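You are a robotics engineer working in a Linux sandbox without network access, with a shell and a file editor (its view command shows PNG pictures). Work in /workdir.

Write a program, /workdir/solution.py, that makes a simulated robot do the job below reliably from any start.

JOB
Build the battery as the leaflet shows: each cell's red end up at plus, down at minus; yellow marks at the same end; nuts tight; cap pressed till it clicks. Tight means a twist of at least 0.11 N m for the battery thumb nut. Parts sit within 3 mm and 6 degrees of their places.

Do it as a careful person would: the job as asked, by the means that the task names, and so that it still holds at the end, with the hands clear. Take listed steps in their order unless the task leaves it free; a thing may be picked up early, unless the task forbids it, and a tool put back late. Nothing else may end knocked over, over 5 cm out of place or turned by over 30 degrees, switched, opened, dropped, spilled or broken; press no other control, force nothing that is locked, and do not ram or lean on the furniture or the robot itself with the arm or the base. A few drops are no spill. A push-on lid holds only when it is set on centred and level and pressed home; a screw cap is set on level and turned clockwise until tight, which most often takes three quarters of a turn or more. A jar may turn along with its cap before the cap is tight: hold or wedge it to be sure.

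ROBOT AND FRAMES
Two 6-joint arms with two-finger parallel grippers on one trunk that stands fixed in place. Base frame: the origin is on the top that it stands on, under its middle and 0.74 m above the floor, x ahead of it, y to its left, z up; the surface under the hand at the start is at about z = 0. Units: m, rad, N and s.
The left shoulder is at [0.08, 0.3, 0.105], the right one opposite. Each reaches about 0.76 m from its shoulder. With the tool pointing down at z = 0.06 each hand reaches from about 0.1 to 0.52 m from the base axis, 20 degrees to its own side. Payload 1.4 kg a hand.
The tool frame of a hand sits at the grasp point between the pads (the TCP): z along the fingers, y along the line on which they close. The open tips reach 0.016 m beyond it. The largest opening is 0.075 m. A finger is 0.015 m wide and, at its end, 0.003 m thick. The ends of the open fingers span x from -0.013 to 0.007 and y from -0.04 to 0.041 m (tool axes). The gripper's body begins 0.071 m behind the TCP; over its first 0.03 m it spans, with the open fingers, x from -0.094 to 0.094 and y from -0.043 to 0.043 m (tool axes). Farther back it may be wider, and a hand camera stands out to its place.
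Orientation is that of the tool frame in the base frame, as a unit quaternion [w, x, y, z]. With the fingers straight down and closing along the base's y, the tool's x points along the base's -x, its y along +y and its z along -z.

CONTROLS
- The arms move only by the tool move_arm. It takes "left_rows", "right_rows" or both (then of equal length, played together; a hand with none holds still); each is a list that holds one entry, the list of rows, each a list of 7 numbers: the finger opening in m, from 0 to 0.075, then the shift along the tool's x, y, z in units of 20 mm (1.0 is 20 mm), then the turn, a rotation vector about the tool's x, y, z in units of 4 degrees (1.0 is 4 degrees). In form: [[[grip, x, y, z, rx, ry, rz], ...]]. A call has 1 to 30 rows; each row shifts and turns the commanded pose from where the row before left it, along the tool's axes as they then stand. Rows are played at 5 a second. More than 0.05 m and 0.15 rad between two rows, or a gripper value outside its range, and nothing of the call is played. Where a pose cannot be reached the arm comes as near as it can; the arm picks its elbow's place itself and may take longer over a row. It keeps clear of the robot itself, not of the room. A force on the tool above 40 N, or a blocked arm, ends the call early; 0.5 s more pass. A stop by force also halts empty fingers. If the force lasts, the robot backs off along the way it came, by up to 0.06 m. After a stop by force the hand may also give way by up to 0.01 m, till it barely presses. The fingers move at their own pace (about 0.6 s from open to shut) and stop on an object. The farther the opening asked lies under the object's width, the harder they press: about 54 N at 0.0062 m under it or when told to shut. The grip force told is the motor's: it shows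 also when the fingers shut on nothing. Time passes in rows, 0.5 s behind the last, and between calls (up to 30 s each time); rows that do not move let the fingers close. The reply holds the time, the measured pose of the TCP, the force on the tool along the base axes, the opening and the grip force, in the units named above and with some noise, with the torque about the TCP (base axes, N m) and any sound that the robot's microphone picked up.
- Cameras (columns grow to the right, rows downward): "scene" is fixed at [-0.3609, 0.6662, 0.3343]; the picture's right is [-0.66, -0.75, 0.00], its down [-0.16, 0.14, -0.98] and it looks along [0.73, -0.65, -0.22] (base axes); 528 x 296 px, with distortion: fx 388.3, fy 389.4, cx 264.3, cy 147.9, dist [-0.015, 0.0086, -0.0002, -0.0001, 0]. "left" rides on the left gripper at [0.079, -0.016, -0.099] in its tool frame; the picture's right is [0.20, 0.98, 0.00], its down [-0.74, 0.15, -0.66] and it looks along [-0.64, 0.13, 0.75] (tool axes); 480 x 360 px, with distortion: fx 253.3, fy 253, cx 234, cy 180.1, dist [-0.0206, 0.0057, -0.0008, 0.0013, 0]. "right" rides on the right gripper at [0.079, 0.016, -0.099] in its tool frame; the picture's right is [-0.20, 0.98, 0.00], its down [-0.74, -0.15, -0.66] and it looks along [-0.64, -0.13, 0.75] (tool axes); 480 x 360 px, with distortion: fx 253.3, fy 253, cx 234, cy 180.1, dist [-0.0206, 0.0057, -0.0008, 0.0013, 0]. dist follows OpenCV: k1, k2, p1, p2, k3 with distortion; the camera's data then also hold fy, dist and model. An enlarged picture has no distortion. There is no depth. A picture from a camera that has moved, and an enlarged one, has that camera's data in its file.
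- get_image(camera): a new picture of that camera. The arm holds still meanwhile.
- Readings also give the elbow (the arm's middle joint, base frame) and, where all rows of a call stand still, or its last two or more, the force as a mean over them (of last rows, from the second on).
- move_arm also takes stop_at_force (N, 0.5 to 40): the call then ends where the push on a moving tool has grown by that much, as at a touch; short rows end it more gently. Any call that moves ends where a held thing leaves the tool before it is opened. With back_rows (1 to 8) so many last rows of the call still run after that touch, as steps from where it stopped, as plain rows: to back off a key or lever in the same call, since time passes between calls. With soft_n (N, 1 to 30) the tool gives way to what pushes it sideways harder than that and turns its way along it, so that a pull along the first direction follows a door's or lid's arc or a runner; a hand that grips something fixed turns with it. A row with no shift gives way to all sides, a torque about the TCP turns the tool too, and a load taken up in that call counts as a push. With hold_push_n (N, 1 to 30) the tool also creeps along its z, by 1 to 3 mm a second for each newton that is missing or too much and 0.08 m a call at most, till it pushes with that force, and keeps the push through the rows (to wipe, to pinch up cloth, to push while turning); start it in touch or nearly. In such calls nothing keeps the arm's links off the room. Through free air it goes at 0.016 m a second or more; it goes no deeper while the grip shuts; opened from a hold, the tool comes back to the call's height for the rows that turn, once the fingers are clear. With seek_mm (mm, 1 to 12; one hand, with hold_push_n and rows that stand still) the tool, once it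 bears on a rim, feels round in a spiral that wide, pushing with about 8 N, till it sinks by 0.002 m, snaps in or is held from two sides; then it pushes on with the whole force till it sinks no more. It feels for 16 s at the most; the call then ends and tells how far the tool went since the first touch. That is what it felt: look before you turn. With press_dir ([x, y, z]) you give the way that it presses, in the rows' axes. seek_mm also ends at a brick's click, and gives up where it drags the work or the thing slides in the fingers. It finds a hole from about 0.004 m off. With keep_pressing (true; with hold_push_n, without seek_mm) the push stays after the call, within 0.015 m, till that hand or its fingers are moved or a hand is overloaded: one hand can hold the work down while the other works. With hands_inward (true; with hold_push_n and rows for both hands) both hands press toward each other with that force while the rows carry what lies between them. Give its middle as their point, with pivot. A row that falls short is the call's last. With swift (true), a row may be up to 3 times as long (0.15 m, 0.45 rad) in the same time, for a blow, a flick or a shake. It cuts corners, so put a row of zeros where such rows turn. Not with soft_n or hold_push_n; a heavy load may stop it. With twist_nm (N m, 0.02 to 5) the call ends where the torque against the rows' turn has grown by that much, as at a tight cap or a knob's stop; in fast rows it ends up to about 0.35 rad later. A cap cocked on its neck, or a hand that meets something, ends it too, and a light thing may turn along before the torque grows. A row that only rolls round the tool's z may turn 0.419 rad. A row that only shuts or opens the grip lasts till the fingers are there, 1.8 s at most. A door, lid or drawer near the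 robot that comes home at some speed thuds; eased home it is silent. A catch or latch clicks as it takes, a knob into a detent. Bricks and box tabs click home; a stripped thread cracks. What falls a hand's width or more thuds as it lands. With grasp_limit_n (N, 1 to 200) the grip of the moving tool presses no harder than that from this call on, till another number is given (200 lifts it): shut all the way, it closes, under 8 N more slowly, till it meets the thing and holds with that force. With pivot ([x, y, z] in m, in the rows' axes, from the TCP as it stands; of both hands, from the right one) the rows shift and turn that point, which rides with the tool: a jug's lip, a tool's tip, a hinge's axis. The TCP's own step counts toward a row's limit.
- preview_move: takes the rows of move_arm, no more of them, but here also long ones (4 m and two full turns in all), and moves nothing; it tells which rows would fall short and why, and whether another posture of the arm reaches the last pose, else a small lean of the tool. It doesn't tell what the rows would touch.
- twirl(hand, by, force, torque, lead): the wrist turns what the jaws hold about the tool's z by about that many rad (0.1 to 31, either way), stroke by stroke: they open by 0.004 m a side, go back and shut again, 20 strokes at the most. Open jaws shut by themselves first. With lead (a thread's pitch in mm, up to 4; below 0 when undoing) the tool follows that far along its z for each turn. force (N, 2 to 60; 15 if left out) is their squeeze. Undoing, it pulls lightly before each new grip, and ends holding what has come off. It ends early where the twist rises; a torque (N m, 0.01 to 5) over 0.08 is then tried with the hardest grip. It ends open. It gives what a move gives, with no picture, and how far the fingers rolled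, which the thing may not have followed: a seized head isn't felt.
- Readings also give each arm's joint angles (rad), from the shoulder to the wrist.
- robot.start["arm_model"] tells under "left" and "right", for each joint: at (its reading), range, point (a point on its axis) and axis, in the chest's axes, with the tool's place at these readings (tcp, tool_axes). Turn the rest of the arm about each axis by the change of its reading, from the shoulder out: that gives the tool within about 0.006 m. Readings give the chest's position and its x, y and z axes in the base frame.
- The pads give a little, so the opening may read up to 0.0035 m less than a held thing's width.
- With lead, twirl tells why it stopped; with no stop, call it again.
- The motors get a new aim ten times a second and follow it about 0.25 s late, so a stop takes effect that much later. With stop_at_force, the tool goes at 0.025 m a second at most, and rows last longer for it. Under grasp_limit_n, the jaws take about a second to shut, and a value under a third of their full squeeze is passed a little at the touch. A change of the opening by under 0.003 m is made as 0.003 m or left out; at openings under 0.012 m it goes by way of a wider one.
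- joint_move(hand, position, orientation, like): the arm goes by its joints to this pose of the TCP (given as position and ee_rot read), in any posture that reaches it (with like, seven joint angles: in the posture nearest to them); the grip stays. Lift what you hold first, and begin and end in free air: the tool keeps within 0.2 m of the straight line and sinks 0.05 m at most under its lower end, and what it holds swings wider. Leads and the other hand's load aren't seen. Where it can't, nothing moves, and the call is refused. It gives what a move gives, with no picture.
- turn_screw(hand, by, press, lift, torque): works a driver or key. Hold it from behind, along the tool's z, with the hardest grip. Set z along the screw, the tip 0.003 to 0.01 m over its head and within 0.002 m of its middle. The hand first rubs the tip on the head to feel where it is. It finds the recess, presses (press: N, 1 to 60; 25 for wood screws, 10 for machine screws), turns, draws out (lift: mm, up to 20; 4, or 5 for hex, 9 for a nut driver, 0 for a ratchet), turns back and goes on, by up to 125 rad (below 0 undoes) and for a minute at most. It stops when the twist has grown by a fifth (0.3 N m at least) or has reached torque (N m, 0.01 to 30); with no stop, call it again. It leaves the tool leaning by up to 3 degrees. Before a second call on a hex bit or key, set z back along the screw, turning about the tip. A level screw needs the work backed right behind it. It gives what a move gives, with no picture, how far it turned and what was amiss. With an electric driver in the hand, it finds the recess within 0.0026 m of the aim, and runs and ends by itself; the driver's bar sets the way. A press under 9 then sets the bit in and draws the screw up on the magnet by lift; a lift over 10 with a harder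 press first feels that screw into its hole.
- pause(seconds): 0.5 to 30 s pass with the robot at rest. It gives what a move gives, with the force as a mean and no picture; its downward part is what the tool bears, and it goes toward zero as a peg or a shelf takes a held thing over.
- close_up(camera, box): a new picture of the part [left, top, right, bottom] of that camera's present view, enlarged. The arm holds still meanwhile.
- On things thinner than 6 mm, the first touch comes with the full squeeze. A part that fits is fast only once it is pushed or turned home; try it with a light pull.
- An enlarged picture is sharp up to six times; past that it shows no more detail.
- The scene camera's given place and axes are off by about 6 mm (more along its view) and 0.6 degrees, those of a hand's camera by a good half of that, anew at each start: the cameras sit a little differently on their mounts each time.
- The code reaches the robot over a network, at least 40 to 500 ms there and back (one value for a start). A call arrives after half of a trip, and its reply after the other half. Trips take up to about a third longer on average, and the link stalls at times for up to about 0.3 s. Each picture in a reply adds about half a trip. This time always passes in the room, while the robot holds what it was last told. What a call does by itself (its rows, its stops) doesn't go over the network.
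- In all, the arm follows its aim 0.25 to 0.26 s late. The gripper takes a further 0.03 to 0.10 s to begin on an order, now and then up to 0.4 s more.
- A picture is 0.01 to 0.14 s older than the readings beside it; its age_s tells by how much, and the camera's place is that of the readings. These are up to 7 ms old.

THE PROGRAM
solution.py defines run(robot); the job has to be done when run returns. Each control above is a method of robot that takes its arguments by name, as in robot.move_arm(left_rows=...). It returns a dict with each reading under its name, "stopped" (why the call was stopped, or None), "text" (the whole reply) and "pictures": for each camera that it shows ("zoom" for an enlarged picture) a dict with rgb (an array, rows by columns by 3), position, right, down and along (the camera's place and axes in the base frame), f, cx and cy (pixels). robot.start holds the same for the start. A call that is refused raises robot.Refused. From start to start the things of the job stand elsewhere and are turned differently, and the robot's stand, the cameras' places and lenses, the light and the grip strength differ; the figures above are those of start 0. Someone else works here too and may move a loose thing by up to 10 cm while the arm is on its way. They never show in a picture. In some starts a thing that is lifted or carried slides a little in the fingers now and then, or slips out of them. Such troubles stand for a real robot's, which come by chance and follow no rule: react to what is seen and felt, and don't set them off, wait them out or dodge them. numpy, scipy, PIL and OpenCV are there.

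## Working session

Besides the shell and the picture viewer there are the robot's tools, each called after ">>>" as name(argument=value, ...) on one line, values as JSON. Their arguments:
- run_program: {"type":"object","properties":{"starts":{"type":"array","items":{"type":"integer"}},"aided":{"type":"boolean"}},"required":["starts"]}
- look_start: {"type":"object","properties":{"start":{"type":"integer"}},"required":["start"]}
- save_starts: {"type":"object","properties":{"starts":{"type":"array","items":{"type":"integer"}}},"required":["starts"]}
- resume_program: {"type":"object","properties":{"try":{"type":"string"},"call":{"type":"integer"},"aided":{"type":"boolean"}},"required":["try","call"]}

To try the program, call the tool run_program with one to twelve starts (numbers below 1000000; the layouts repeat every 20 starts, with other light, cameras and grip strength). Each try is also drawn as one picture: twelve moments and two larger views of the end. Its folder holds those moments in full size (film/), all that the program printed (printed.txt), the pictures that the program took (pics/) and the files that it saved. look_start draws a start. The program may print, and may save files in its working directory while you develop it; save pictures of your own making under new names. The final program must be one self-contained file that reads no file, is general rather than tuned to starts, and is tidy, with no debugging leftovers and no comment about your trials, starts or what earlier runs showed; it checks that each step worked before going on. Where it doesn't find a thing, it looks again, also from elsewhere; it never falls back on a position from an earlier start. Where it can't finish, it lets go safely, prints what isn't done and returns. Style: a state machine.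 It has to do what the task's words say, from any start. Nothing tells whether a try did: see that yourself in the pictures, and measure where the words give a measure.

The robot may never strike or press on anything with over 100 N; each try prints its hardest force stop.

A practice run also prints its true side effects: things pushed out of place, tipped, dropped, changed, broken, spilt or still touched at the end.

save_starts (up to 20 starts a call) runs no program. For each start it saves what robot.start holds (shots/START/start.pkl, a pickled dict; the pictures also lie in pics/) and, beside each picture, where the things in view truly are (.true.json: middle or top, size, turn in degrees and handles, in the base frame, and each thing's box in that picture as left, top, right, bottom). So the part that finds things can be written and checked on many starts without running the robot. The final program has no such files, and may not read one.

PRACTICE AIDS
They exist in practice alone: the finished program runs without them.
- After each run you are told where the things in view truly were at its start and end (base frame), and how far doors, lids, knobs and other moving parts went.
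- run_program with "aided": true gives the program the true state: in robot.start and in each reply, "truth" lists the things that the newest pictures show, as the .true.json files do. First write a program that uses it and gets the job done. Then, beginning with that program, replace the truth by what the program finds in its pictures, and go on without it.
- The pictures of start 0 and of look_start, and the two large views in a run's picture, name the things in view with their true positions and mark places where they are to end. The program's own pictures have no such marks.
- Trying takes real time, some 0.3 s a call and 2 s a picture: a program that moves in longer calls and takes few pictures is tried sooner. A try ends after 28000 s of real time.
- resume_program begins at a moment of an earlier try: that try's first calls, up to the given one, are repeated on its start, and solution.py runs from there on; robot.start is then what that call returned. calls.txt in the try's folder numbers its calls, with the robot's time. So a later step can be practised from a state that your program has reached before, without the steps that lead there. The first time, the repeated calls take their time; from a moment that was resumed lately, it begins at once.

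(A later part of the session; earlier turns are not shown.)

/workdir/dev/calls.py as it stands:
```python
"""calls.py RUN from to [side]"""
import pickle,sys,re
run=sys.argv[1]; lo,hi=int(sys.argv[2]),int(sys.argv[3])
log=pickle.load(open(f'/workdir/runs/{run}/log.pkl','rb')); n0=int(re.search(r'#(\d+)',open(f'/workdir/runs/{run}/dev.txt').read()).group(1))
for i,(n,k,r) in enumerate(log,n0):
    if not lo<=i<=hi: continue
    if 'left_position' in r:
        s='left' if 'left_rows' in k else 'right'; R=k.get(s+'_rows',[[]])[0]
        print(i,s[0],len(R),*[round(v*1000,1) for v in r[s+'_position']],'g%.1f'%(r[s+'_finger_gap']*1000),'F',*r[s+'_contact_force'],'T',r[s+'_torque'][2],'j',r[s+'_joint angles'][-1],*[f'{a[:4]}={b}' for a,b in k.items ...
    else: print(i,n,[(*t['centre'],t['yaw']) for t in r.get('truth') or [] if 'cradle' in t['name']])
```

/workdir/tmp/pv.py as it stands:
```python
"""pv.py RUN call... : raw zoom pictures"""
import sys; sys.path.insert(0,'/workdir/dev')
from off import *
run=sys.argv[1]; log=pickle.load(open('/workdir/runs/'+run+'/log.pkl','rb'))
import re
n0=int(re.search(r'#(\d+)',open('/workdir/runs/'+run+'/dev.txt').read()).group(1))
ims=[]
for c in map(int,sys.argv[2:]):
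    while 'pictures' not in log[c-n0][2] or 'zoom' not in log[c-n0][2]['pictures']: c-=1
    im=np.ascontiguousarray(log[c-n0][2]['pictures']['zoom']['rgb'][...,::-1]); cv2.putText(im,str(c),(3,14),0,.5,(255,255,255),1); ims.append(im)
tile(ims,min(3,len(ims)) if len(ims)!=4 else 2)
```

>>> run_program(starts=[0,5,13,17], aided=true)

```text
start 0: the program ran to its end; ended at 4387 s after 2682 calls; force stops 0; side effects: pack cell was dropped, not set down; pack cell was dropped, not set down; picture: runs/070_start0/film.png
truly, at the start (base frame, m): round cell middle [0.218, 0.432, 0.039], turned 145.0 degrees; round cell middle [0.281, 0.441, 0.039], turned -111.0 degrees; round cell middle [0.256, 0.359, 0.039], turned -85.0 degrees; round cell middle [0.316, 0.364, 0.039], turned -85.0 degrees; round cell middle [0.275, 0.324, 0.039], turned 21.0 degrees; round cell middle [0.369, 0.241, 0.035], turned -107.0 degrees; link bar middle [0.122, -0.119, 0.005], turned -138.0 degrees; link bar middle [0.183, -0.02, 0.005], turned -99.0 degrees; top holder middle [0.272, -0.08, 0.011], turned -90.0 degrees; terminal block middle [0.322, -0.178, 0.015], turned -90.0 degrees; battery cover middle [0.362, -0.08, 0.009], turned -90.0 degrees; battery thumb nut middle [0.38, -0.178, 0.01], turned -90.0 degrees; battery thumb nut middle [0.38, -0.226, 0.01], turned -90.0 degrees; dust cap middle [0.216, -0.063, 0.011], turned 70.0 degrees; cell tray middle [0.278, 0.361, 0.01], turned -85.0 degrees; battery kit tray middle [0.304, -0.13, 0.005], turned -90.0 degrees
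truly, at the end (base frame, m): round cell middle [0.317, 0.145, 0.039], turned 149.0 degrees; round cell middle [0.294, 0.134, 0.039], turned -63.0 degrees; round cell middle [0.328, 0.123, 0.039], turned -120.0 degrees; link bar middle [0.122, -0.119, 0.005], turned -138.0 degrees; link bar middle [0.183, -0.02, 0.005], turned -99.0 degrees; top holder middle [0.215, 0.106, 0.007], turned -90.0 degrees; terminal block middle [0.322, -0.178, 0.015], turned -90.0 degrees; battery cover middle [0.363, -0.08, 0.009], turned -91.0 degrees; battery thumb nut middle [0.38, -0.178, 0.01], turned -90.0 degrees; battery thumb nut middle [0.38, -0.226, 0.01], turned -90.0 degrees; dust cap middle [0.216, -0.063, 0.011], turned 70.0 degrees; cell tray middle [0.278, 0.361, 0.01], turned -85.0 degrees; battery leaflet middle [0.563, 0.082, 0.133], turned -84.0 degrees
ABORT Setback: no top holder was found.
28 setbacks

start 5: the program ran to its end; ended at 1478 s after 1199 calls; force stops 0; side effects: none; picture: runs/070_start5/film.png
truly, at the start (base frame, m): cell cradle middle [0.295, 0.123, 0.048], turned -22.0 degrees; round cell middle [0.238, 0.408, 0.039], turned 106.0 degrees; round cell middle [0.348, 0.384, 0.039], turned 123.0 degrees; round cell middle [0.242, 0.343, 0.039], turned 129.0 degrees; round cell middle [0.332, 0.345, 0.039], turned -90.0 degrees; round cell middle [0.248, 0.298, 0.039], turned -112.0 degrees; round cell middle [0.332, 0.288, 0.039], turned -90.0 degrees; link bar middle [0.142, -0.229, 0.005], turned 21.0 degrees; link bar middle [0.268, -0.198, 0.009], turned -90.0 degrees; top holder middle [0.272, -0.08, 0.011], turned -90.0 degrees; terminal block middle [0.322, -0.178, 0.015], turned -90.0 degrees; battery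 cover middle [0.362, -0.08, 0.009], turned -90.0 degrees; battery thumb nut middle [0.38, -0.178, 0.01], turned -90.0 degrees; battery thumb nut middle [0.419, -0.265, 0.008], turned 15.0 degrees; dust cap middle [0.382, -0.229, 0.011], turned 81.0 degrees; cell tray middle [0.294, 0.345, 0.01], turned -90.0 degrees
truly, at the end (base frame, m): cell cradle middle [0.295, 0.122, 0.048], turned -22.0 degrees; round cell middle [0.323, 0.124, 0.039], turned -162.0 degrees; round cell middle [0.277, 0.143, 0.039], turned 123.0 degrees; round cell middle [0.267, 0.12, 0.039], turned -59.0 degrees; round cell middle [0.3, 0.134, 0.039], turned -68.0 degrees; top holder middle [0.295, 0.122, 0.074], turned -22.0 degrees; terminal block middle [0.315, 0.113, 0.088], turned -23.0 degrees; battery cover middle [0.295, 0.122, 0.086], turned -23.0 degrees; battery thumb nut middle [0.343, 0.102, 0.1], turned 88.0 degrees; battery thumb nut middle [0.42, -0.264, 0.008], turned 16.0 degrees; dust cap middle [0.382, -0.229, 0.011], turned 81.0 degrees; battery leaflet middle [0.558, 0.165, 0.133], turned -96.0 degrees; battery kit tray middle [0.304, -0.13, 0.005], turned -90.0 degrees; cell tray middle [0.294, 0.345, 0.01], turned -90.0 degrees
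reached the nuts after 7 drops
15 setbacks

start 13: the program ran to its end; ended at 1858 s after 1398 calls; force stops 0; side effects: none; picture: runs/070_start13/film.png
truly, at the start (base frame, m): cell cradle middle [0.34, 0.096, 0.048], turned 69.0 degrees; round cell middle [0.253, 0.334, 0.039], turned 53.0 degrees; round cell middle [0.315, 0.371, 0.039], turned 88.0 degrees; round cell middle [0.272, 0.295, 0.039], turned -90.0 degrees; round cell middle [0.332, 0.295, 0.039], turned -90.0 degrees; round cell middle [0.257, 0.258, 0.039], turned -27.0 degrees; round cell middle [0.332, 0.238, 0.039], turned -90.0 degrees; top holder middle [0.272, -0.13, 0.011], turned -90.0 degrees; terminal block middle [0.267, -0.234, 0.015], turned 93.0 degrees; battery cover middle [0.362, -0.13, 0.009], turned -90.0 degrees; battery thumb nut middle [0.367, -0.235, 0.01], turned 29.0 degrees; battery thumb nut middle [0.411, -0.32, 0.006], turned -119.0 degrees; dust cap middle [0.374, -0.287, 0.011], turned -98.0 degrees; cell tray middle [0.294, 0.295, 0.01], turned -90.0 degrees; battery kit tray middle [0.304, -0.18, 0.005], turned -90.0 degrees; battery leaflet middle [0.539, 0.062, 0.133], turned -88.0 degrees
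truly, at the end (base frame, m): cell cradle middle [0.34, 0.097, 0.048], turned 70.0 degrees; round cell middle [0.336, 0.125, 0.039], turned 156.0 degrees; round cell middle [0.319, 0.078, 0.039], turned 122.0 degrees; round cell middle [0.36, 0.116, 0.039], turned -17.0 degrees; round cell middle [0.328, 0.101, 0.039], turned -77.0 degrees; top holder middle [0.339, 0.097, 0.074], turned 70.0 degrees; terminal block middle [0.347, 0.118, 0.088], turned -110.0 degrees; battery cover middle [0.34, 0.097, 0.086], turned 70.0 degrees; battery thumb nut middle [0.357, 0.146, 0.1], turned 50.0 degrees; battery thumb nut middle [0.411, -0.32, 0.006], turned -119.0 degrees; dust cap middle [0.374, -0.287, 0.011], turned -98.0 degrees; battery leaflet middle [0.539, 0.062, 0.133], turned -88.0 degrees; cell tray middle [0.294, 0.295, 0.01], turned -90.0 degrees; battery kit tray middle [0.304, -0.18, 0.005], turned -90.0 degrees
reached the nuts after 8 drops
20 setbacks

start 17: the program ran to its end; ended at 1256 s after 843 calls; force stops 0; side effects: pack cell was dropped, not set down; pack cell was dropped, not set down; picture: runs/070_start17/film.png
truly, at the start (base frame, m): cell cradle middle [0.27, 0.195, 0.048], turned -124.0 degrees; round cell middle [0.297, 0.446, 0.039], turned 145.0 degrees; round cell middle [0.355, 0.435, 0.039], turned 11.0 degrees; round cell middle [0.272, 0.395, 0.039], turned -90.0 degrees; round cell middle [0.332, 0.395, 0.039], turned -90.0 degrees; round cell middle [0.248, 0.323, 0.039], turned -49.0 degrees; round cell middle [0.332, 0.338, 0.039], turned -90.0 degrees; link bar middle [0.228, -0.171, 0.009], turned 55.0 degrees; link bar middle [0.26, -0.14, 0.009], turned -86.0 degrees; top holder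 middle [0.256, -0.022, 0.011], turned -86.0 degrees; terminal block middle [0.312, -0.117, 0.015], turned -86.0 degrees; battery cover middle [0.346, -0.017, 0.009], turned -86.0 degrees; battery thumb nut middle [0.365, -0.132, 0.01], turned 143.0 degrees; battery thumb nut middle [0.387, -0.182, 0.01], turned -130.0 degrees; dust cap middle [0.315, -0.165, 0.011], turned -86.0 degrees; cell tray middle [0.294, 0.395, 0.01], turned -90.0 degrees
truly, at the end (base frame, m): cell cradle middle [0.27, 0.195, 0.048], turned -124.0 degrees; round cell middle [0.266, 0.167, 0.039], turned 171.0 degrees; round cell middle [0.52, 0.683, 0.011], turned -146.0 degrees; round cell middle [0.274, 0.222, 0.039], turned -91.0 degrees; link bar middle [0.228, -0.171, 0.009], turned 55.0 degrees; link bar middle [0.26, -0.14, 0.009], turned -86.0 degrees; top holder middle [0.256, -0.022, 0.011], turned -86.0 degrees; terminal block middle [0.312, -0.117, 0.015], turned -86.0 degrees; battery cover middle [0.346, -0.017, 0.009], turned -86.0 degrees; battery thumb nut middle [0.365, -0.132, 0.01], turned 143.0 degrees; battery thumb nut middle [0.387, -0.182, 0.01], turned -130.0 degrees; dust cap middle [0.315, -0.165, 0.011], turned -86.0 degrees; battery kit tray middle [0.291, -0.07, 0.005], turned -86.0 degrees; cell tray middle [0.292, 0.393, 0.01], turned -89.0 degrees; battery leaflet middle [0.573, 0.205, 0.133], turned -91.0 degrees
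ABORT Setback: no way was found to grip the cell.
28 setbacks
```

```bash
cd /workdir; for r in 0 17; do echo "== $r"; grep "DROP\|!!\|examined\|truth\|nudge" runs/070_start$r/dev.txt | grep -v "forced\|slipped out" | cut -c1-110 | tr '\n' '|' | sed 's/  */ /g; s/\.0\([],]\)/\1/g; s/Setback: //g' | cut -c1-4500; echo; done
```

```text
== 0
DROP cell #251 [278, 104, 81] cradle [308, 120, 49]| #263 examined [274, 2, 9] cell 0.86 at [293, -10, 18] lean 83| truth [301, -12, 19] tilt 83|DROP cell #372 [335, 116, 160] cradle [308, 120, 48]| #398 examined [294, 83, 21] None| truth [305, 111, 39] tilt 180| #408 examined [368, 381, 0] cell 0.71 at [365, 396, 12] lean 90| truth [374, 392, 11] tilt 90|DROP cell #452 [309, 128, 157] cradle [308, 120, 48]|DROP cell #685 [385, 134, 149] cradle [308, 120, 48]| #695 examined [314, 135, 41] None| truth [327, 123, 39] tilt 0| #701 examined [384, 144, 0] cell 0.64 at [353, 169, 10] lean 90| truth [361, 166, 11] tilt 90| #970 examined [343, 125, -0] cell 0.77 at [358, 115, 32] lean 41| truth [365, 111, 33] tilt 41|DROP cell #1049 [365, 152, 211] cradle [308, 120, 49]| #1059 examined [415, 164, 10] cell 0.79 at [414, 164, 11] lean 89| truth [422, 160, 11] tilt 90|DROP cell #1075 [305, 103, 166] cradle [308, 120, 49]| #1087 examined [340, 111, 33] cell 0.72 at [307, 93, 43] lean 90| truth [328, 123, 39] tilt 0|DROP top holder #1223 [287, -8, 118] cradle [308, 120, 49]| #1233 examined [275, -63, 14] top holder 0.81 at [274, -60, 17] lean 175| truth [281, -64, 14] tilt 3| !! no way was found to grip the top holder.| #1238 examined [274, -60, 17] top holder 0.93 at [273, -61, 14] lean 178| truth [281, -64, 14] tilt 3| nudge None| !! no way was found to grip the top holder.| #1245 examined [273, -62, 14] top holder 0.94 at [274, -61, 14] lean 178|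 truth [281, -64, 14] tilt 3| !! no way was found to grip the top holder.| #1250 examined [274, -61, 14] top holder 0.89 at [274, -61, 14] lean 3| truth [281, -64, 14] tilt 3| !! the top holder did not go in.|DROP top holder #1305 [269, 100, 119] cradle [309, 120, 48]| #1314 examined [276, 138, 37] None| truth [215, 106, 7] tilt 180| !! no top holder was found.| #1502 examined [282, 147, 38] None| truth [215, 106, 7] tilt 180| #1512 examined [334, 73, 26] None| truth [215, 106, 7] tilt 180| !! no top holder was found.| #1667 examined [276, 138, 38] None| truth [215, 106, 7] tilt 180| #1685 examined [299, 92, 38] None| truth [215, 106, 7] tilt 180| !! no top holder was found.| !! no top holder was found.| !! no top holder was found.| #2188 examined [277, 142, 37] None| truth [215, 106, 7] tilt 180| !! no top holder was found.| #2355 examined [299, 94, 34] None| truth [215, 106, 7] tilt 180| #2361 examined [277, 139, 37] None| truth [215, 106, 7] tilt 180| !! no top holder was found.| !! no top holder was found.|

== 17
DROP cell #130 [319, 249, 165] cradle [267, 199, 48]| #141 examined [394, 262, 0] cell 0.66 at [356, 273, 11] lean 87| truth [360, 267, 11] tilt 90| !! the left arm was stopped in row 5 (left hand): the held thing left the tool; the commanded pose | #405 examined [290, 450, 39] cell 0.89 at [290, 450, 40] lean 0| truth [297, 445, 39] tilt 0|DROP cell #421 [289, 462, 82] cradle [265, 199, 48]| #432 examined [289, 446, 39] cell 0.85 at [288, 448, 40] lean 2| truth [296, 443, 39] tilt 0|DROP cell #447 [269, 488, 119] cradle [265, 199, 48]| #461 examined [329, 391, 20] cell 0.77 at [303, 420, 27] lean 70| truth [310, 414, 26] tilt 70|DROP cell #505 [228, 658, 155] cradle [265, 199, 48]| #515 examined [213, 680, 15] cell 0.63 at [213, 680, 13] lean 90| truth [223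, 675, 11] tilt 90|DROP cell #533 [327, 696, 150] cradle [265, 199, 48]| #542 examined [311, 703, 0] cell 0.67 at [349, 689, 14] lean 89| truth [359, 682, 11] tilt 90|DROP cell #584 [126, 191, 142] cradle [265, 199, 48]| #594 examined [157, 252, 9] cell 0.69 at [157, 253, 8] lean 90| truth [163, 249, 11] tilt 90|DROP cell #639 [392, 315, 164] cradle [265, 199, 48]| #649 examined [397, 300, 10] cell 0.64 at [397, 301, 12] lean 89| truth [401, 295, 11] tilt 90|DROP cell #762 [417, 370, 174] cradle [265, 200, 48]| #772 examined [458, 452, 0] cell 0.68 at [423, 437, 12] lean 90| truth [429, 430, 11] tilt 90|DROP cell #789 [343, 548, 157] cradle [265, 200, 48]| #806 examined [498, 736, -0] cell 0.65 at [510, 692, 19] lean 92| truth [520, 683, 11] tilt 90| !! no way was found to grip the cell.| #810 examined [510, 692, 19] cell 0.66 at [510, 693, 15] lean 90| truth [520, 683, 11] tilt 90| nudge None| !! no way was found to grip the cell.| #818 examined [512, 692, 15] cell 0.82 at [511, 692, 16] lean 88| truth [520, 683, 11] tilt 90| !! no way was found to grip the cell.| #823 examined [511, 692, 16] cell 0.72 at [511, 693, 14] lean 83| truth [520, 683, 11] tilt 90| nudge None| !! no way was found to grip the cell.| #830 examined [486, 741, 0] cell 0.61 at [510, 693, 15] lean 90| truth [520, 683, 11] tilt 90| !! no way was found to grip the cell.| #834 examined [510, 693, 15] cell 0.66 at [510, 693, 14] lean 90| truth [520, 683, 11] tilt 90| nudge None| !! no way was found to grip the cell.| #839 examined [486, 730, 0] cell 0.66 at [510, 693, 15] lean 86| truth [520, 683, 11] tilt 90| !! no way was found to grip the cell.| #843 examined [510, 693, 15] cell 0.62 at [510, 692, 15] lean 90| truth [520, 683, 11] tilt 90| nudge None| !! no way was found to grip the cell.|
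```

```bash
cd /workdir; for r in 5 13; do echo "== $r"; grep "DROP\|!!\|nudge" runs/070_start$r/dev.txt | grep -v "forced\|slipped out" | cut -c1-110 | tr '\n' '|' | sed 's/  */ /g; s/\.0\([],]\)/\1/g; s/Setback: //g; s/cradle \[[^]]*\]//g' | cut -c1-2500; echo; done
```

```text
== 5
DROP cell #128 [357, 244, 105] |DROP cell #283 [274, 414, 136] |DROP cell #361 [290, 235, 149] |DROP cell #413 [281, 216, 93] | !! the cell is no longer where it was.|DROP cell #554 [368, 306, 181] |DROP top holder #775 [318, 31, 136] |DROP cover #1069 [170, -44, 66] |

== 13
DROP cell #210 [310, 2, 146] |DROP cell #235 [230, 93, 64] | !! the left arm was stopped in row 30 (left hand): the held thing left the tool; the commanded pose|DROP cell #356 [263, 570, 151] |DROP cell #396 [430, 355, 146] | !! no way was found to grip the cell.|DROP cell #422 [260, 25, 124] |DROP cell #515 [288, 86, 82] |DROP cell #776 [175, 85, 151] |DROP link bar #1081 [220, 53, 98] |
```

```bash
cd /workdir; for f in runs/0[0-6]*/dev.txt; do grep -H "slipped out" $f | sed 's/runs\///; s/\/dev.txt: *!! Setback: the//; s/has slipped.*//'; done | tr '\n' ';'; echo; ls runs | wc -l; grep -l "^finish" runs/*/dev.txt | wc -l;  grep -c "slid$" runs/06[78]*/dev.txt | tr '\n' ' '
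```

```text
047_start10 top holder ;048_start22 cell ;063_start138 cell ;063_start139 cell ;065_start1 cell ;067_start156 cell ;068_start163 cell ;068_start166 cell ;068_start166 cell ;069_start166 cell ;
128
32
runs/067_start141/dev.txt:0 runs/067_start142/dev.txt:4 runs/067_start144/dev.txt:2 runs/067_start145/dev.txt:0 runs/067_start147/dev.txt:1 runs/067_start148/dev.txt:4 runs/067_start156/dev.txt:1 runs/068_start160/dev.txt:0 runs/068_start163/dev.txt:0 runs/068_start166/dev.txt:3 runs/068_start169/dev.txt:0 runs/068_start170/dev.txt:2 runs/068_start171/dev.txt:1 runs/068_start172/dev.txt:1 
```

```bash
cd /workdir; python3 dev/calls.py 070_start0 1226 1233 | grep close | head -5; python3 tmp/pv.py 070_start0 1229 1231 1233 1308 1310 1314
```

```text
1226 close_up []
1227 close_up []
1228 close_up []
1231 close_up []
1233 close_up [(0.316, 0.117, 0.048, -64.0)]
```

View /workdir/tmp/a.png

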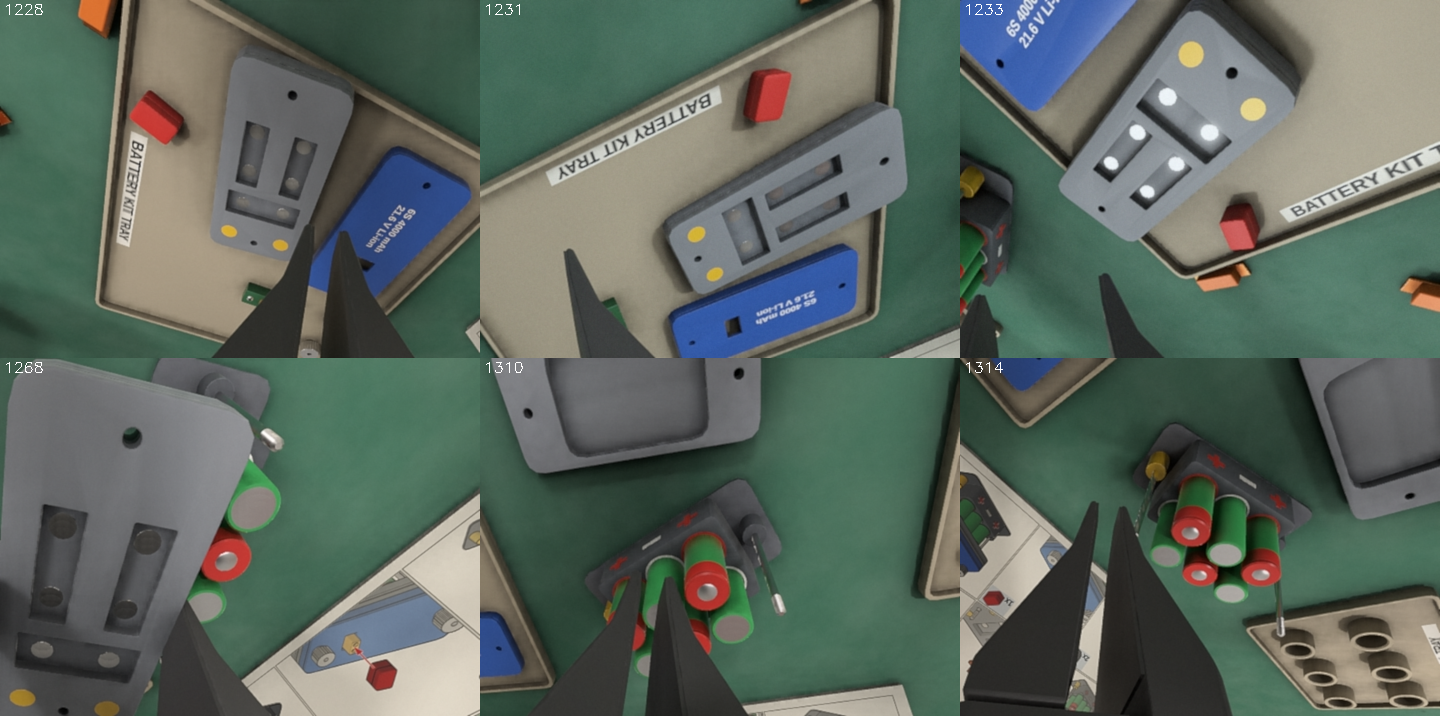

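```bash
cd /workdir && ls && wc -l src/*.py && cat build.sh && ls runs | tail -5
```

```text
__pycache__
build.sh
dev
pics
runs
shots
solution.py
src
start0
tmp
   115 src/s1_geom.py
   320 src/s2_shapes.py
   354 src/s3_vision.py
   357 src/s4_arm.py
   585 src/s5_room.py
   294 src/s6_plan.py
   213 src/s7_hands.py
   475 src/s8_job.py
  2713 total
#!/bin/bash
# build.sh            -> tidy solution ; build.sh extra.py ... -> with dev hooks and extras
cd /workdir
cat src/s*.py > dev/sol.py
if [ $# -eq 0 ]; then cp dev/sol.py solution.py; else cat dev/sol.py dev/hooks.py "$@" > solution.py; fi
python3 -m py_compile solution.py
069_start166
070_start0
070_start13
070_start17
070_start5
```

```bash
cd /workdir && cat src/s8_job.py
```

```text
# ---------------------------------------------------------------------------------------------
# The job

class Step:
    """A part and its place on the cradle; heights are those of the part's underside.

    The part comes by way of a spot aside of its place to the height where it enters.  A small part
    is first rested on a ledge there.  The fingers have room down to the release height.
    """

    def __init__(self, name, kind, at, seat, entry, aside, ledge=0, release=None, upturned=False):
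        self.name, self.kind, self.aside, self.ledge = name, kind, np.r_[aside, 0] * MM, ledge * MM
        self.seat, self.entry, self.release = seat * MM, entry * MM, (release or seat) * MM
        self.base = frame(np.r_[at, 0] * MM)
        if upturned:
            self.base = self.base @ frame(kind.high[2] * EZ, math.pi * EX)

    def place(self, cradle, height):
        return cradle.pose @ frame(height * EZ) @ self.base


STEPS = [
    *[Step(f'cell {number + 1}', CELL, (x, y), 4, CRADLE_TOP, (0, 1.6 * y), release=17.5, upturned=not is_plus((x, y)))
      for number, (x, y) in enumerate(POCKETS)],
    Step('top holder', HOLDER, (0, 0), 67, ROD_TOP, (0, 45)),
    *[Step(f'link bar {number + 1}', BAR, (-12.5, y), 77, 81, (0, 0.75 * y), ledge=81, release=78.5)
      for number, y in enumerate((12.5, -12.5))],
    Step('terminal block', BLOCK, (22, 0), 77, 81, (13, 0), ledge=81),
    Step('cover', COVER, (0, 0), 81, 99, (0, 45)),
    *[Step(f'thumb nut {number + 1}', NUT, (x, 0), 91, ROD_TOP, (aside, 0), ledge=91)
      for number, (x, aside) in enumerate(((ROD_X, -55), (-ROD_X, 25)))],
    Step('dust cap', CAP, (22, 0), 91, 99, (-25, 0), ledge=91)]
HIDDEN_BY = {HOLDER: (CELL,), COVER: (BAR, BLOCK)}
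NUT_STEPS = [step for step in STEPS if step.kind is NUT]
THREAD_START, THREAD_PITCH = 94.4 * MM, 0.7 * MM
LEAST_RUN, RUN_DOWN, BED_DOWN, MOST_RUN = 28.0, 36.3, 40.3, 60.0
FIRM_STOPS = 2
CAP_SNAP = 93 * MM
NUT_OPENING = 0.029
SEARCH_REACH = 5.5 * MM
HOVER = 0.109
DITHER = np.array([(0, 0, 0), (0, 0, 0), (1, 0, 0), (-1, 0, 0), (0, 1, 0), (0, -1, 0)]) * MM
PATIENCE = 14
TROUBLES = Setback, ArithmeticError, LookupError, ValueError


class Job:
    """The state machine: each state does its work and gives the next one."""

    def __init__(self, robot):
        self.link = Link(robot)
        self.arms = self.link.arms
        self.room = Room(self.arms)
        self.eyes = Eyes(self.link, self.room)
        self.planner = Planner(self.room, self.eyes)
        self.hands = Hands(self.room, self.eyes)
        self.cradle = self.part = self.stance = None
        self.placed, self.unchecked, self.put_off = {}, [], []
        self.turned, self.stops, self.bedded = {}, {}, set()
        self.surveyed = self.cradle_placed = self.cradle_lost = False
        self.setbacks, self.misses, self.rightings = Counter(), Counter(), Counter()

    @property
    def build(self):
        return [self.cradle, *self.placed.values()]

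    @property
    def step(self):
        return next((step for step in STEPS if step not in self.placed), None)

    @property
    def holder(self):
        return next((arm for arm in self.arms if arm.held), None)

    def run(self, state=None):
        state = state or self.survey
        while state:
            try:
                state = state()
            except TROUBLES as setback:
                print(f'Setback: {setback}.')
                self.setbacks[self.step] += 1
                state = self.recover if self.setbacks[self.step] < PATIENCE else self.give_up

    def survey(self):
        """Looks round from high up, maps the fixtures and finds the cradle."""
        for arm in self.arms:
            for swing in (arm.home[0], 35 * DEG, 75 * DEG):
                arm.follow([arm.joints, np.r_[swing, RAISED]])
                self.eyes.shoot(arm)
            arm.follow([arm.joints, arm.home])
        self.room.things = []
        self.eyes.map_fixtures()
        likely = sorted((guess for view in self.eyes.wide_views for guess in guesses(view, CRADLE, on_level)),
                        key=lambda guess: -guess[0])
        for view in self.eyes.sweep([pose[:3, 3] for _, pose in likely[:2]] or [0.3 * EX]):
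            found = detect(view, CRADLE, self.room.besides(), on_level, self.room.doubt)
            if found:
                self.cradle = found[0]
                self.room.things.append(self.cradle)
                return self.calibrate
        raise Setback('the cradle was not found')

    def calibrate(self):
        self.eyes.calibration.forget_place(self.cradle.pose)
        by_nearness = sorted(self.arms, key=lambda arm: length(arm.foot - self.cradle.middle))
        for arms, count, doubt in ((by_nearness, 3, 0.015), (by_nearness[::-1], 6, 0.005)):
            for arm in arms:
                self.eyes.calibrate(arm, self.cradle, count)
            self.eyes.map_fixtures()
            self.room.doubt = doubt
        self.eyes.refit_trays()
        self.surveyed = True
        return self.take_stock

    def take_stock(self):
        self.eyes.search([tray.middle for tray in self.room.of_kind(KIT_TRAY, CELL_TRAY)], PARTS)
        return self.choose_part

    def place_cradle(self):
        """Draws the empty cradle a little nearer if a rod stands at the edge of reach."""
        place = self.planner.handier_place(self.cradle)
        way = place and self.planner.search(self.cradle, [Place(self.cradle.pose), place], None)
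        if way:
            self.surveyed = False
            try:
                self.hands.seize(self.cradle, way[0])
                self.hands.lift(self.cradle, way[0])
                self.hands.set_down(way[1])
            finally:
                self.hands.lower(way[0].arm)
            self.sight_build(way[0].arm)
        self.surveyed = self.cradle_placed = True
        return self.choose_part

    def choose_part(self):
        """Picks what is to be done next, and the loose part for it."""
        if not self.cradle_placed:
            return self.place_cradle
        if len(self.stops) < len(self.turned):
            return self.run_down
        if len(self.stops) == len(NUT_STEPS) and min(self.stops.values()) < FIRM_STOPS:
            return self.tighten if len(self.bedded) == len(NUT_STEPS) else self.bed_down
        if not self.step:
            return self.finish
        kind = self.step.kind
        if kind in self.eyes.lacking():
            self.eyes.search([(self.part or self.cradle).middle], [kind], examinations=12)
        loose = [thing for thing in self.room.of_kind(kind) if thing not in self.build]
        if not loose:
            self.eyes.mirages.clear()
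            raise Setback(f'no {kind.name} was found')
        up = self.step.base[:3, 2]
        self.part = min(loose, key=lambda thing: (self.put_off.count(thing),
                                                  length(thing.middle - self.cradle.middle) - thing.pose[:3, 2] @ up))
        if self.part.doubtful:
            return self.examine
        return self.right if self.part.has_fallen else self.take

    def examine(self):
        """Makes sure how a part lies that is in doubt."""
        found = self.eyes.examine(self.part.kind, self.part.middle, [self.part])
        if not found:
            self.eyes.forget(self.part)
            raise Setback(f'the {self.part.kind.name} is not where it seemed to be')
        self.part.pose, self.part.doubtful = found.pose, False
        place = self.step.place(self.cradle, self.step.seat)
        if self.part.kind is CELL and self.part.strays_from(place) < 4 * MM:
            self.part.pose, self.placed[self.step] = place, self.part
        return self.choose_part

    def right(self):
        """Turns a small part that has fallen over by one face towards upright."""
        way = self.planner.way_to_right(self.part)
        if not way:
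            return self.free
        self.part.doubtful = True
        self.hands.seize(self.part, way[0])
        self.hands.lift(self.part, way[0])
        self.hands.set_down(way[1])
        self.part.doubtful = True
        self.rightings[self.step] += 1
        return self.choose_part if self.rightings[self.step] < PATIENCE else self.give_up

    def take(self):
        way = self.planner.plan(self.part, self.goal(self.step))
        if not way:
            return self.free
        self.hands.seize(self.part, way[0])
        return self.carry if self.hands.lift(self.part, way[0]) else self.prise

    def free(self):
        """Leaves a part that no hand can grip for later; then pushes it into the open, or else searches anew."""
        self.put_off.append(self.part)
        self.part.doubtful = True
        tries = self.put_off.count(self.part)
        if tries > 1:
            stance = tries < 6 and self.planner.stance_to_nudge(self.part)
            if stance:
                self.hands.nudge(self.part, stance)
            else:
                self.eyes.forget(self.part)
        raise Setback(f'no way was found to grip the {self.part.kind.name}')

    def prise(self):
        """Frees a cell that is wedged between a socket and the rim of its tray."""
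        self.put_off.append(self.part)
        stance, side = self.planner.stance_to_rock(self.part)
        self.hands.seize(self.part, stance)
        self.hands.rock(stance.arm, self.part, side)
        if not self.hands.lift(self.part, stance):
            raise Setback('the cell is still wedged in its tray')
        return self.carry

    def carry(self):
        """Brings the held part to the cradle, or sets it down where it can be taken anew."""
        arm, keeps_missing = self.holder, self.misses[self.step] % 4 == 3
        way = self.planner.plan(self.part, self.goal(self.step), regrasp=keeps_missing or arm.holds_askew)
        if not way:
            self.hands.set_down(self.planner.put_aside(arm))
            self.part.doubtful = True
            raise Setback(f'no way was found to bring the {self.part.kind.name} to its place')
        self.stance = way[0]
        if len(way) > 1:
            self.hands.set_down(self.stance)
            self.misses[self.step] += keeps_missing
            return self.examine if keeps_missing else self.take
        self.hands.go(arm, shifted(self.stance.tool, self.stance.place.offsets[-1]))
        self.hands.check_hold(arm)
        self.sight_build(arm)
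        self.hands.check_stance(self.stance, self.tool_at(self.step.release))
        arm.settle(shifted(self.tool_at(self.step.entry + 9 * MM), self.aside(self.step)), 3 * MM, 2)
        return self.gauge if self.step.ledge else self.insert

    def gauge(self):
        """Rests a small part on the build, since a picture alone leaves its distance in doubt."""
        arm, step, aside = self.holder, self.step, self.aside(self.step)
        arm.glide(shifted(self.tool_at(step.ledge + 4 * MM), aside))
        arm.sink(self.height() - step.ledge, 4, beyond=6 * MM)
        self.sight_build(arm)
        self.eyes.measure_hold(arm)
        self.eyes.gauge_hold(arm, self.height() - step.ledge)
        arm.ease()
        arm.settle(shifted(self.tool_at(step.entry + 9 * MM), aside), 3 * MM, 2)
        return self.insert

    def insert(self):
        """Lines the part up with its place and feels it in."""
        arm, step = self.holder, self.step
        arm.settle(self.tool_at(step.entry + 9 * MM), 1.5 * MM)
        if step.kind is NUT:
            self.hands.turn(arm, self.part.middle, WIND_BACK, self.build)
        arm.steer(self.tool_at(step.entry + 4 * MM))
        if step.kind not in (HOLDER, COVER):
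            self.sight_build(arm)
        arm.steer(self.tool_at(step.entry + 0.5 * MM) @ frame(DITHER[self.misses[step] % len(DITHER)]), 1.2 * MM)
        fingers_land = step.entry - apply(inverse(arm.hold), TIP_Z * EZ)[2]
        depths = {CELL: (step.release, 0), BAR: (np.clip(fingers_land + 0.5 * MM, step.seat, step.release), 3 * MM),
                  NUT: (THREAD_START, 2 * MM), CAP: (CAP_SNAP, 2 * MM)}
        depth, beyond = depths.get(step.kind, (step.seat, 3 * MM))
        if arm.sink(self.height() - depth, 4, beyond, SEARCH_REACH) > (4 if step.kind is NUT else 2) * MM:
            self.miss()
        return {NUT: self.start_thread, CAP: self.press}.get(step.kind, self.release)

    def start_thread(self):
        """Turns the nut on to its rod under a light push, and tries it with a light pull."""
        arm, step = self.holder, self.step
        self.turned[step] = self.hands.turn(arm, self.part.middle, START, self.build)[0]
        heights = []
        for rise in (0, 7 * MM):
            arm.rise(rise)
            self.sight_build(arm)
            heights.append(self.height())
        if heights[1] - heights[0] > 2 * MM:
            del self.turned[step]
            self.miss()
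        arm.glide(shifted(arm.pose, -5 * MM * EZ), 2 * MM)
        return self.release

    def press(self):
        """Pushes the cap down, harder each time, till it clicks."""
        arm, clicks = self.holder, self.link.clicks
        for push in (14, 24, 34):
            joints = arm.joints
            arm.shift_push(joints, 0, push)
            arm.shift_push(joints, push, 0)
            if self.link.clicks > clicks:
                return self.release
        self.miss()

    def release(self):
        """Lets go of the part.  It is to be checked, and so are all that the next one will hide."""
        arm, step = self.holder, self.step
        self.hands.open(arm, self.stance.opening)
        self.part.pose, self.placed[step] = step.place(self.cradle, self.seat(step)), self.part
        hidden = HIDDEN_BY.get(self.step and self.step.kind, ())
        self.unchecked = [other for other in self.placed if other is step or other.kind in hidden]
        self.hands.back_off(arm, 0.02)
        return self.check

    def check(self):
        """Makes sure that a part on the build sits in its place."""
        step = self.unchecked[-1]
        is_in_place = self.is_in_place(step)
        self.unchecked.remove(step)
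        if not is_in_place:
            self.placed.pop(step).doubtful = True
            self.turned.pop(step, None)
            raise Setback(f'the {step.name} does not sit in its place')
        for arm in self.arms:
            arm.barred.clear()
        return self.check if self.unchecked else self.choose_part

    def run_down(self):
        """Turns a nut till it is just short of the cover, which a single nut would tilt."""
        step = next(step for step in self.turned if step not in self.stops)
        stance, stalls = self.reach_nut(step), 0
        while self.turned[step] < RUN_DOWN and stalls < 3:
            angle, resisted = self.turn_nut(step, stance, RUN, RUN_DOWN + 0.15 - self.turned[step])
            stalls = stalls + 1 if resisted or angle < 0.3 else 0
        self.hands.let_go(stance.arm, NUT_OPENING, 0.02)
        if self.turned[step] < LEAST_RUN:
            raise Setback(f'the {step.name} does not run down')
        self.stops[step] = 0
        return self.choose_part

    def bed_down(self):
        """Turns the nuts on by turns while the fingertips press the cover down, so that no play is left under it."""
        step = min((step for step in NUT_STEPS if step not in self.bedded), key=self.turned.get)
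        stance = self.reach_nut(step)
        if self.turn_nut(step, stance, BED)[1] or self.turned[step] > BED_DOWN:
            self.bedded.add(step)
        self.hands.let_go(stance.arm, NUT_OPENING, 0.02)
        return self.choose_part

    def tighten(self):
        """Twists the nuts slowly and by turns, with the fingertips clear of the cover, till each stands fast twice."""
        step = min(self.stops, key=self.stops.get)
        if self.turned[step] > MOST_RUN:
            return self.give_up
        stance = self.reach_nut(step)
        resisted = self.turn_nut(step, stance, CREEP)[1]
        stops = self.stops.pop(step)
        self.stops[step] = stops + 1 if resisted else 0
        self.hands.let_go(stance.arm, NUT_OPENING, 0.02)
        return self.choose_part

    def finish(self):
        """Looks over the parts on top once more, and parks the arms."""
        astray = [step.name for step in STEPS[-4:] if not self.is_in_place(step)]
        for arm in self.arms:
            self.room.park(arm)
        print('Not in place: ' + ', '.join(astray) if astray else 'The battery is built.')

    def recover(self):
        """Gets the hands clear, and goes on from what is held and what is known."""
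        if self.holder and self.step in self.turned:
            return self.release
        for arm in self.arms:
            self.hands.clear(arm)
        if not self.surveyed:
            return self.survey
        if self.cradle_lost:
            self.eyes.find_build(self.build)
            self.cradle_lost = False
        if self.unchecked:
            return self.check
        return self.carry if self.holder else self.choose_part

    def give_up(self):
        """Sets down what is held, parks the arms and tells what is left."""
        for arm in self.arms:
            try:
                if arm.held and self.step in self.turned:
                    self.hands.let_go(arm, NUT_OPENING)
                self.hands.clear(arm)
                if arm.held:
                    self.hands.set_down(self.planner.put_aside(arm))
                self.room.park(arm)
            except TROUBLES as setback:
                print(f'Setback: {setback}.')
        left = [step.name for step in STEPS if step not in self.placed]
        left += [f'tightening {step.name}' for step in NUT_STEPS if self.stops.get(step, 0) < FIRM_STOPS]
        print('Not done:', ', '.join(left))

    def aside(self, step):
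        """From a part's place to the spot that it comes by; a plate comes from the side of the nearer arm."""
        aside = self.cradle.pose[:3, :3] @ step.aside
        if step.kind in (HOLDER, COVER):
            aside *= np.sign(aside @ min((arm.foot - self.cradle.middle for arm in self.arms), key=length))
        return aside

    def goal(self, step):
        rise, aside = (step.entry - step.release) * EZ, self.aside(step)
        offsets = [rise + 3 * MM * EZ, rise + 9 * MM * EZ + aside]
        if step.kind is not CELL:
            offsets.append((HOVER - step.release) * EZ + aside)
        return Place(step.place(self.cradle, step.release), 0, offsets, 8 * DEG, (2.5 * MM,))

    def seat(self, step):
        """The height at which a part that is let go comes to rest."""
        if step in self.turned:
            return max(step.seat, THREAD_START - THREAD_PITCH * self.turned[step] / (2 * math.pi))
        return step.seat

    def tool_at(self, height):
        """The tool pose that holds the part over its place."""
        place = self.part.kind.alike(self.step.place(self.cradle, height), self.part.pose)
        return place @ inverse(self.holder.hold)

    def height(self):
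        return self.holder.pose[2, 3] - self.tool_at(0)[2, 3]

    def sight_build(self, arm):
        if not self.eyes.track_build(self.eyes.shoot(arm, apply(self.cradle.pose, CRADLE.corners)), self.build):
            self.cradle_lost = True
            raise Setback('the cradle is no longer where it was')

    def is_in_place(self, step):
        """Whether a part on the build shows at its place, from where the hand is or else from elsewhere."""
        arm, part, tried = self.stance.arm, self.placed[step], []
        for _ in range(4):
            part.pose = step.place(self.cradle, self.seat(step))
            if tried or length(arm.pose[:3, 3] - part.middle) > 0.1:
                points = np.r_[apply(self.cradle.pose, CRADLE.corners), apply(part.pose, part.kind.corners)]
                view = self.eyes.look(points, self.build, near=0.24, avoid=tried)
                arm = view.arm if view else arm
            tried.append(apply(arm.pose, arm.camera[:3, 3]))
            self.sight_build(arm)
            place = part.pose
            view = self.eyes.shoot(arm, around(part.middle, part.kind.radius + 0.005))
            support = self.eyes.refit(view, [part], frame(part.middle), spread(0.5, 1.5), spread(4, 8))
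            tilted = part.kind in (BAR, BLOCK) and lean(inverse(place) @ part.pose) > 3.5 * DEG
            if support > (0.6 if part.kind is CELL else 0) and part.strays_from(place) < 2.5 * MM and not tilted:
                part.pose = place
                return True
        return False

    def miss(self):
        self.misses[self.step] += 1
        raise Setback(f'the {self.step.name} did not go in')

    def nut_of(self, step):
        nut = self.placed[step]
        nut.pose = NUT.alike(step.place(self.cradle, self.seat(step)), nut.pose)
        return nut

    def reach_nut(self, step):
        """Brings an open hand over a nut that is on its rod."""
        stance = self.planner.stance_to_turn(self.nut_of(step))
        stance.arm.set_grip(NUT_OPENING)
        self.hands.go(stance.arm, backed_off(stance.tool, 0.02))
        return stance

    def turn_nut(self, step, stance, stroke, most=np.inf):
        """Takes a new grip on a nut and turns it by one stroke; gives the angle and whether it resisted."""
        arm, hold = stance.arm, inverse(stance.tool) @ stance.place.pose

        def tool(height):
            return shifted(NUT.alike(self.nut_of(step).pose, arm.pose @ hold) @ inverse(hold), height * EZ)

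        arm.settle(tool(14 * MM), 2.5 * MM)
        self.hands.turn(arm, self.nut_of(step).middle, WIND_BACK, self.build)
        self.sight_build(arm)
        arm.settle(tool(8 * MM), 2 * MM, 2)
        arm.settle(tool(stroke.rise), 0.8 * MM)
        self.hands.grip(arm, self.nut_of(step), stance.width, NUT_OPENING)
        angle, resisted = self.hands.turn(arm, apply(arm.pose, hold[:3, 3]), stroke, self.build, most)
        self.turned[step] += angle
        arm.set_grip(NUT_OPENING)
        return angle, resisted


def run(robot):
    Job(robot).run()
```

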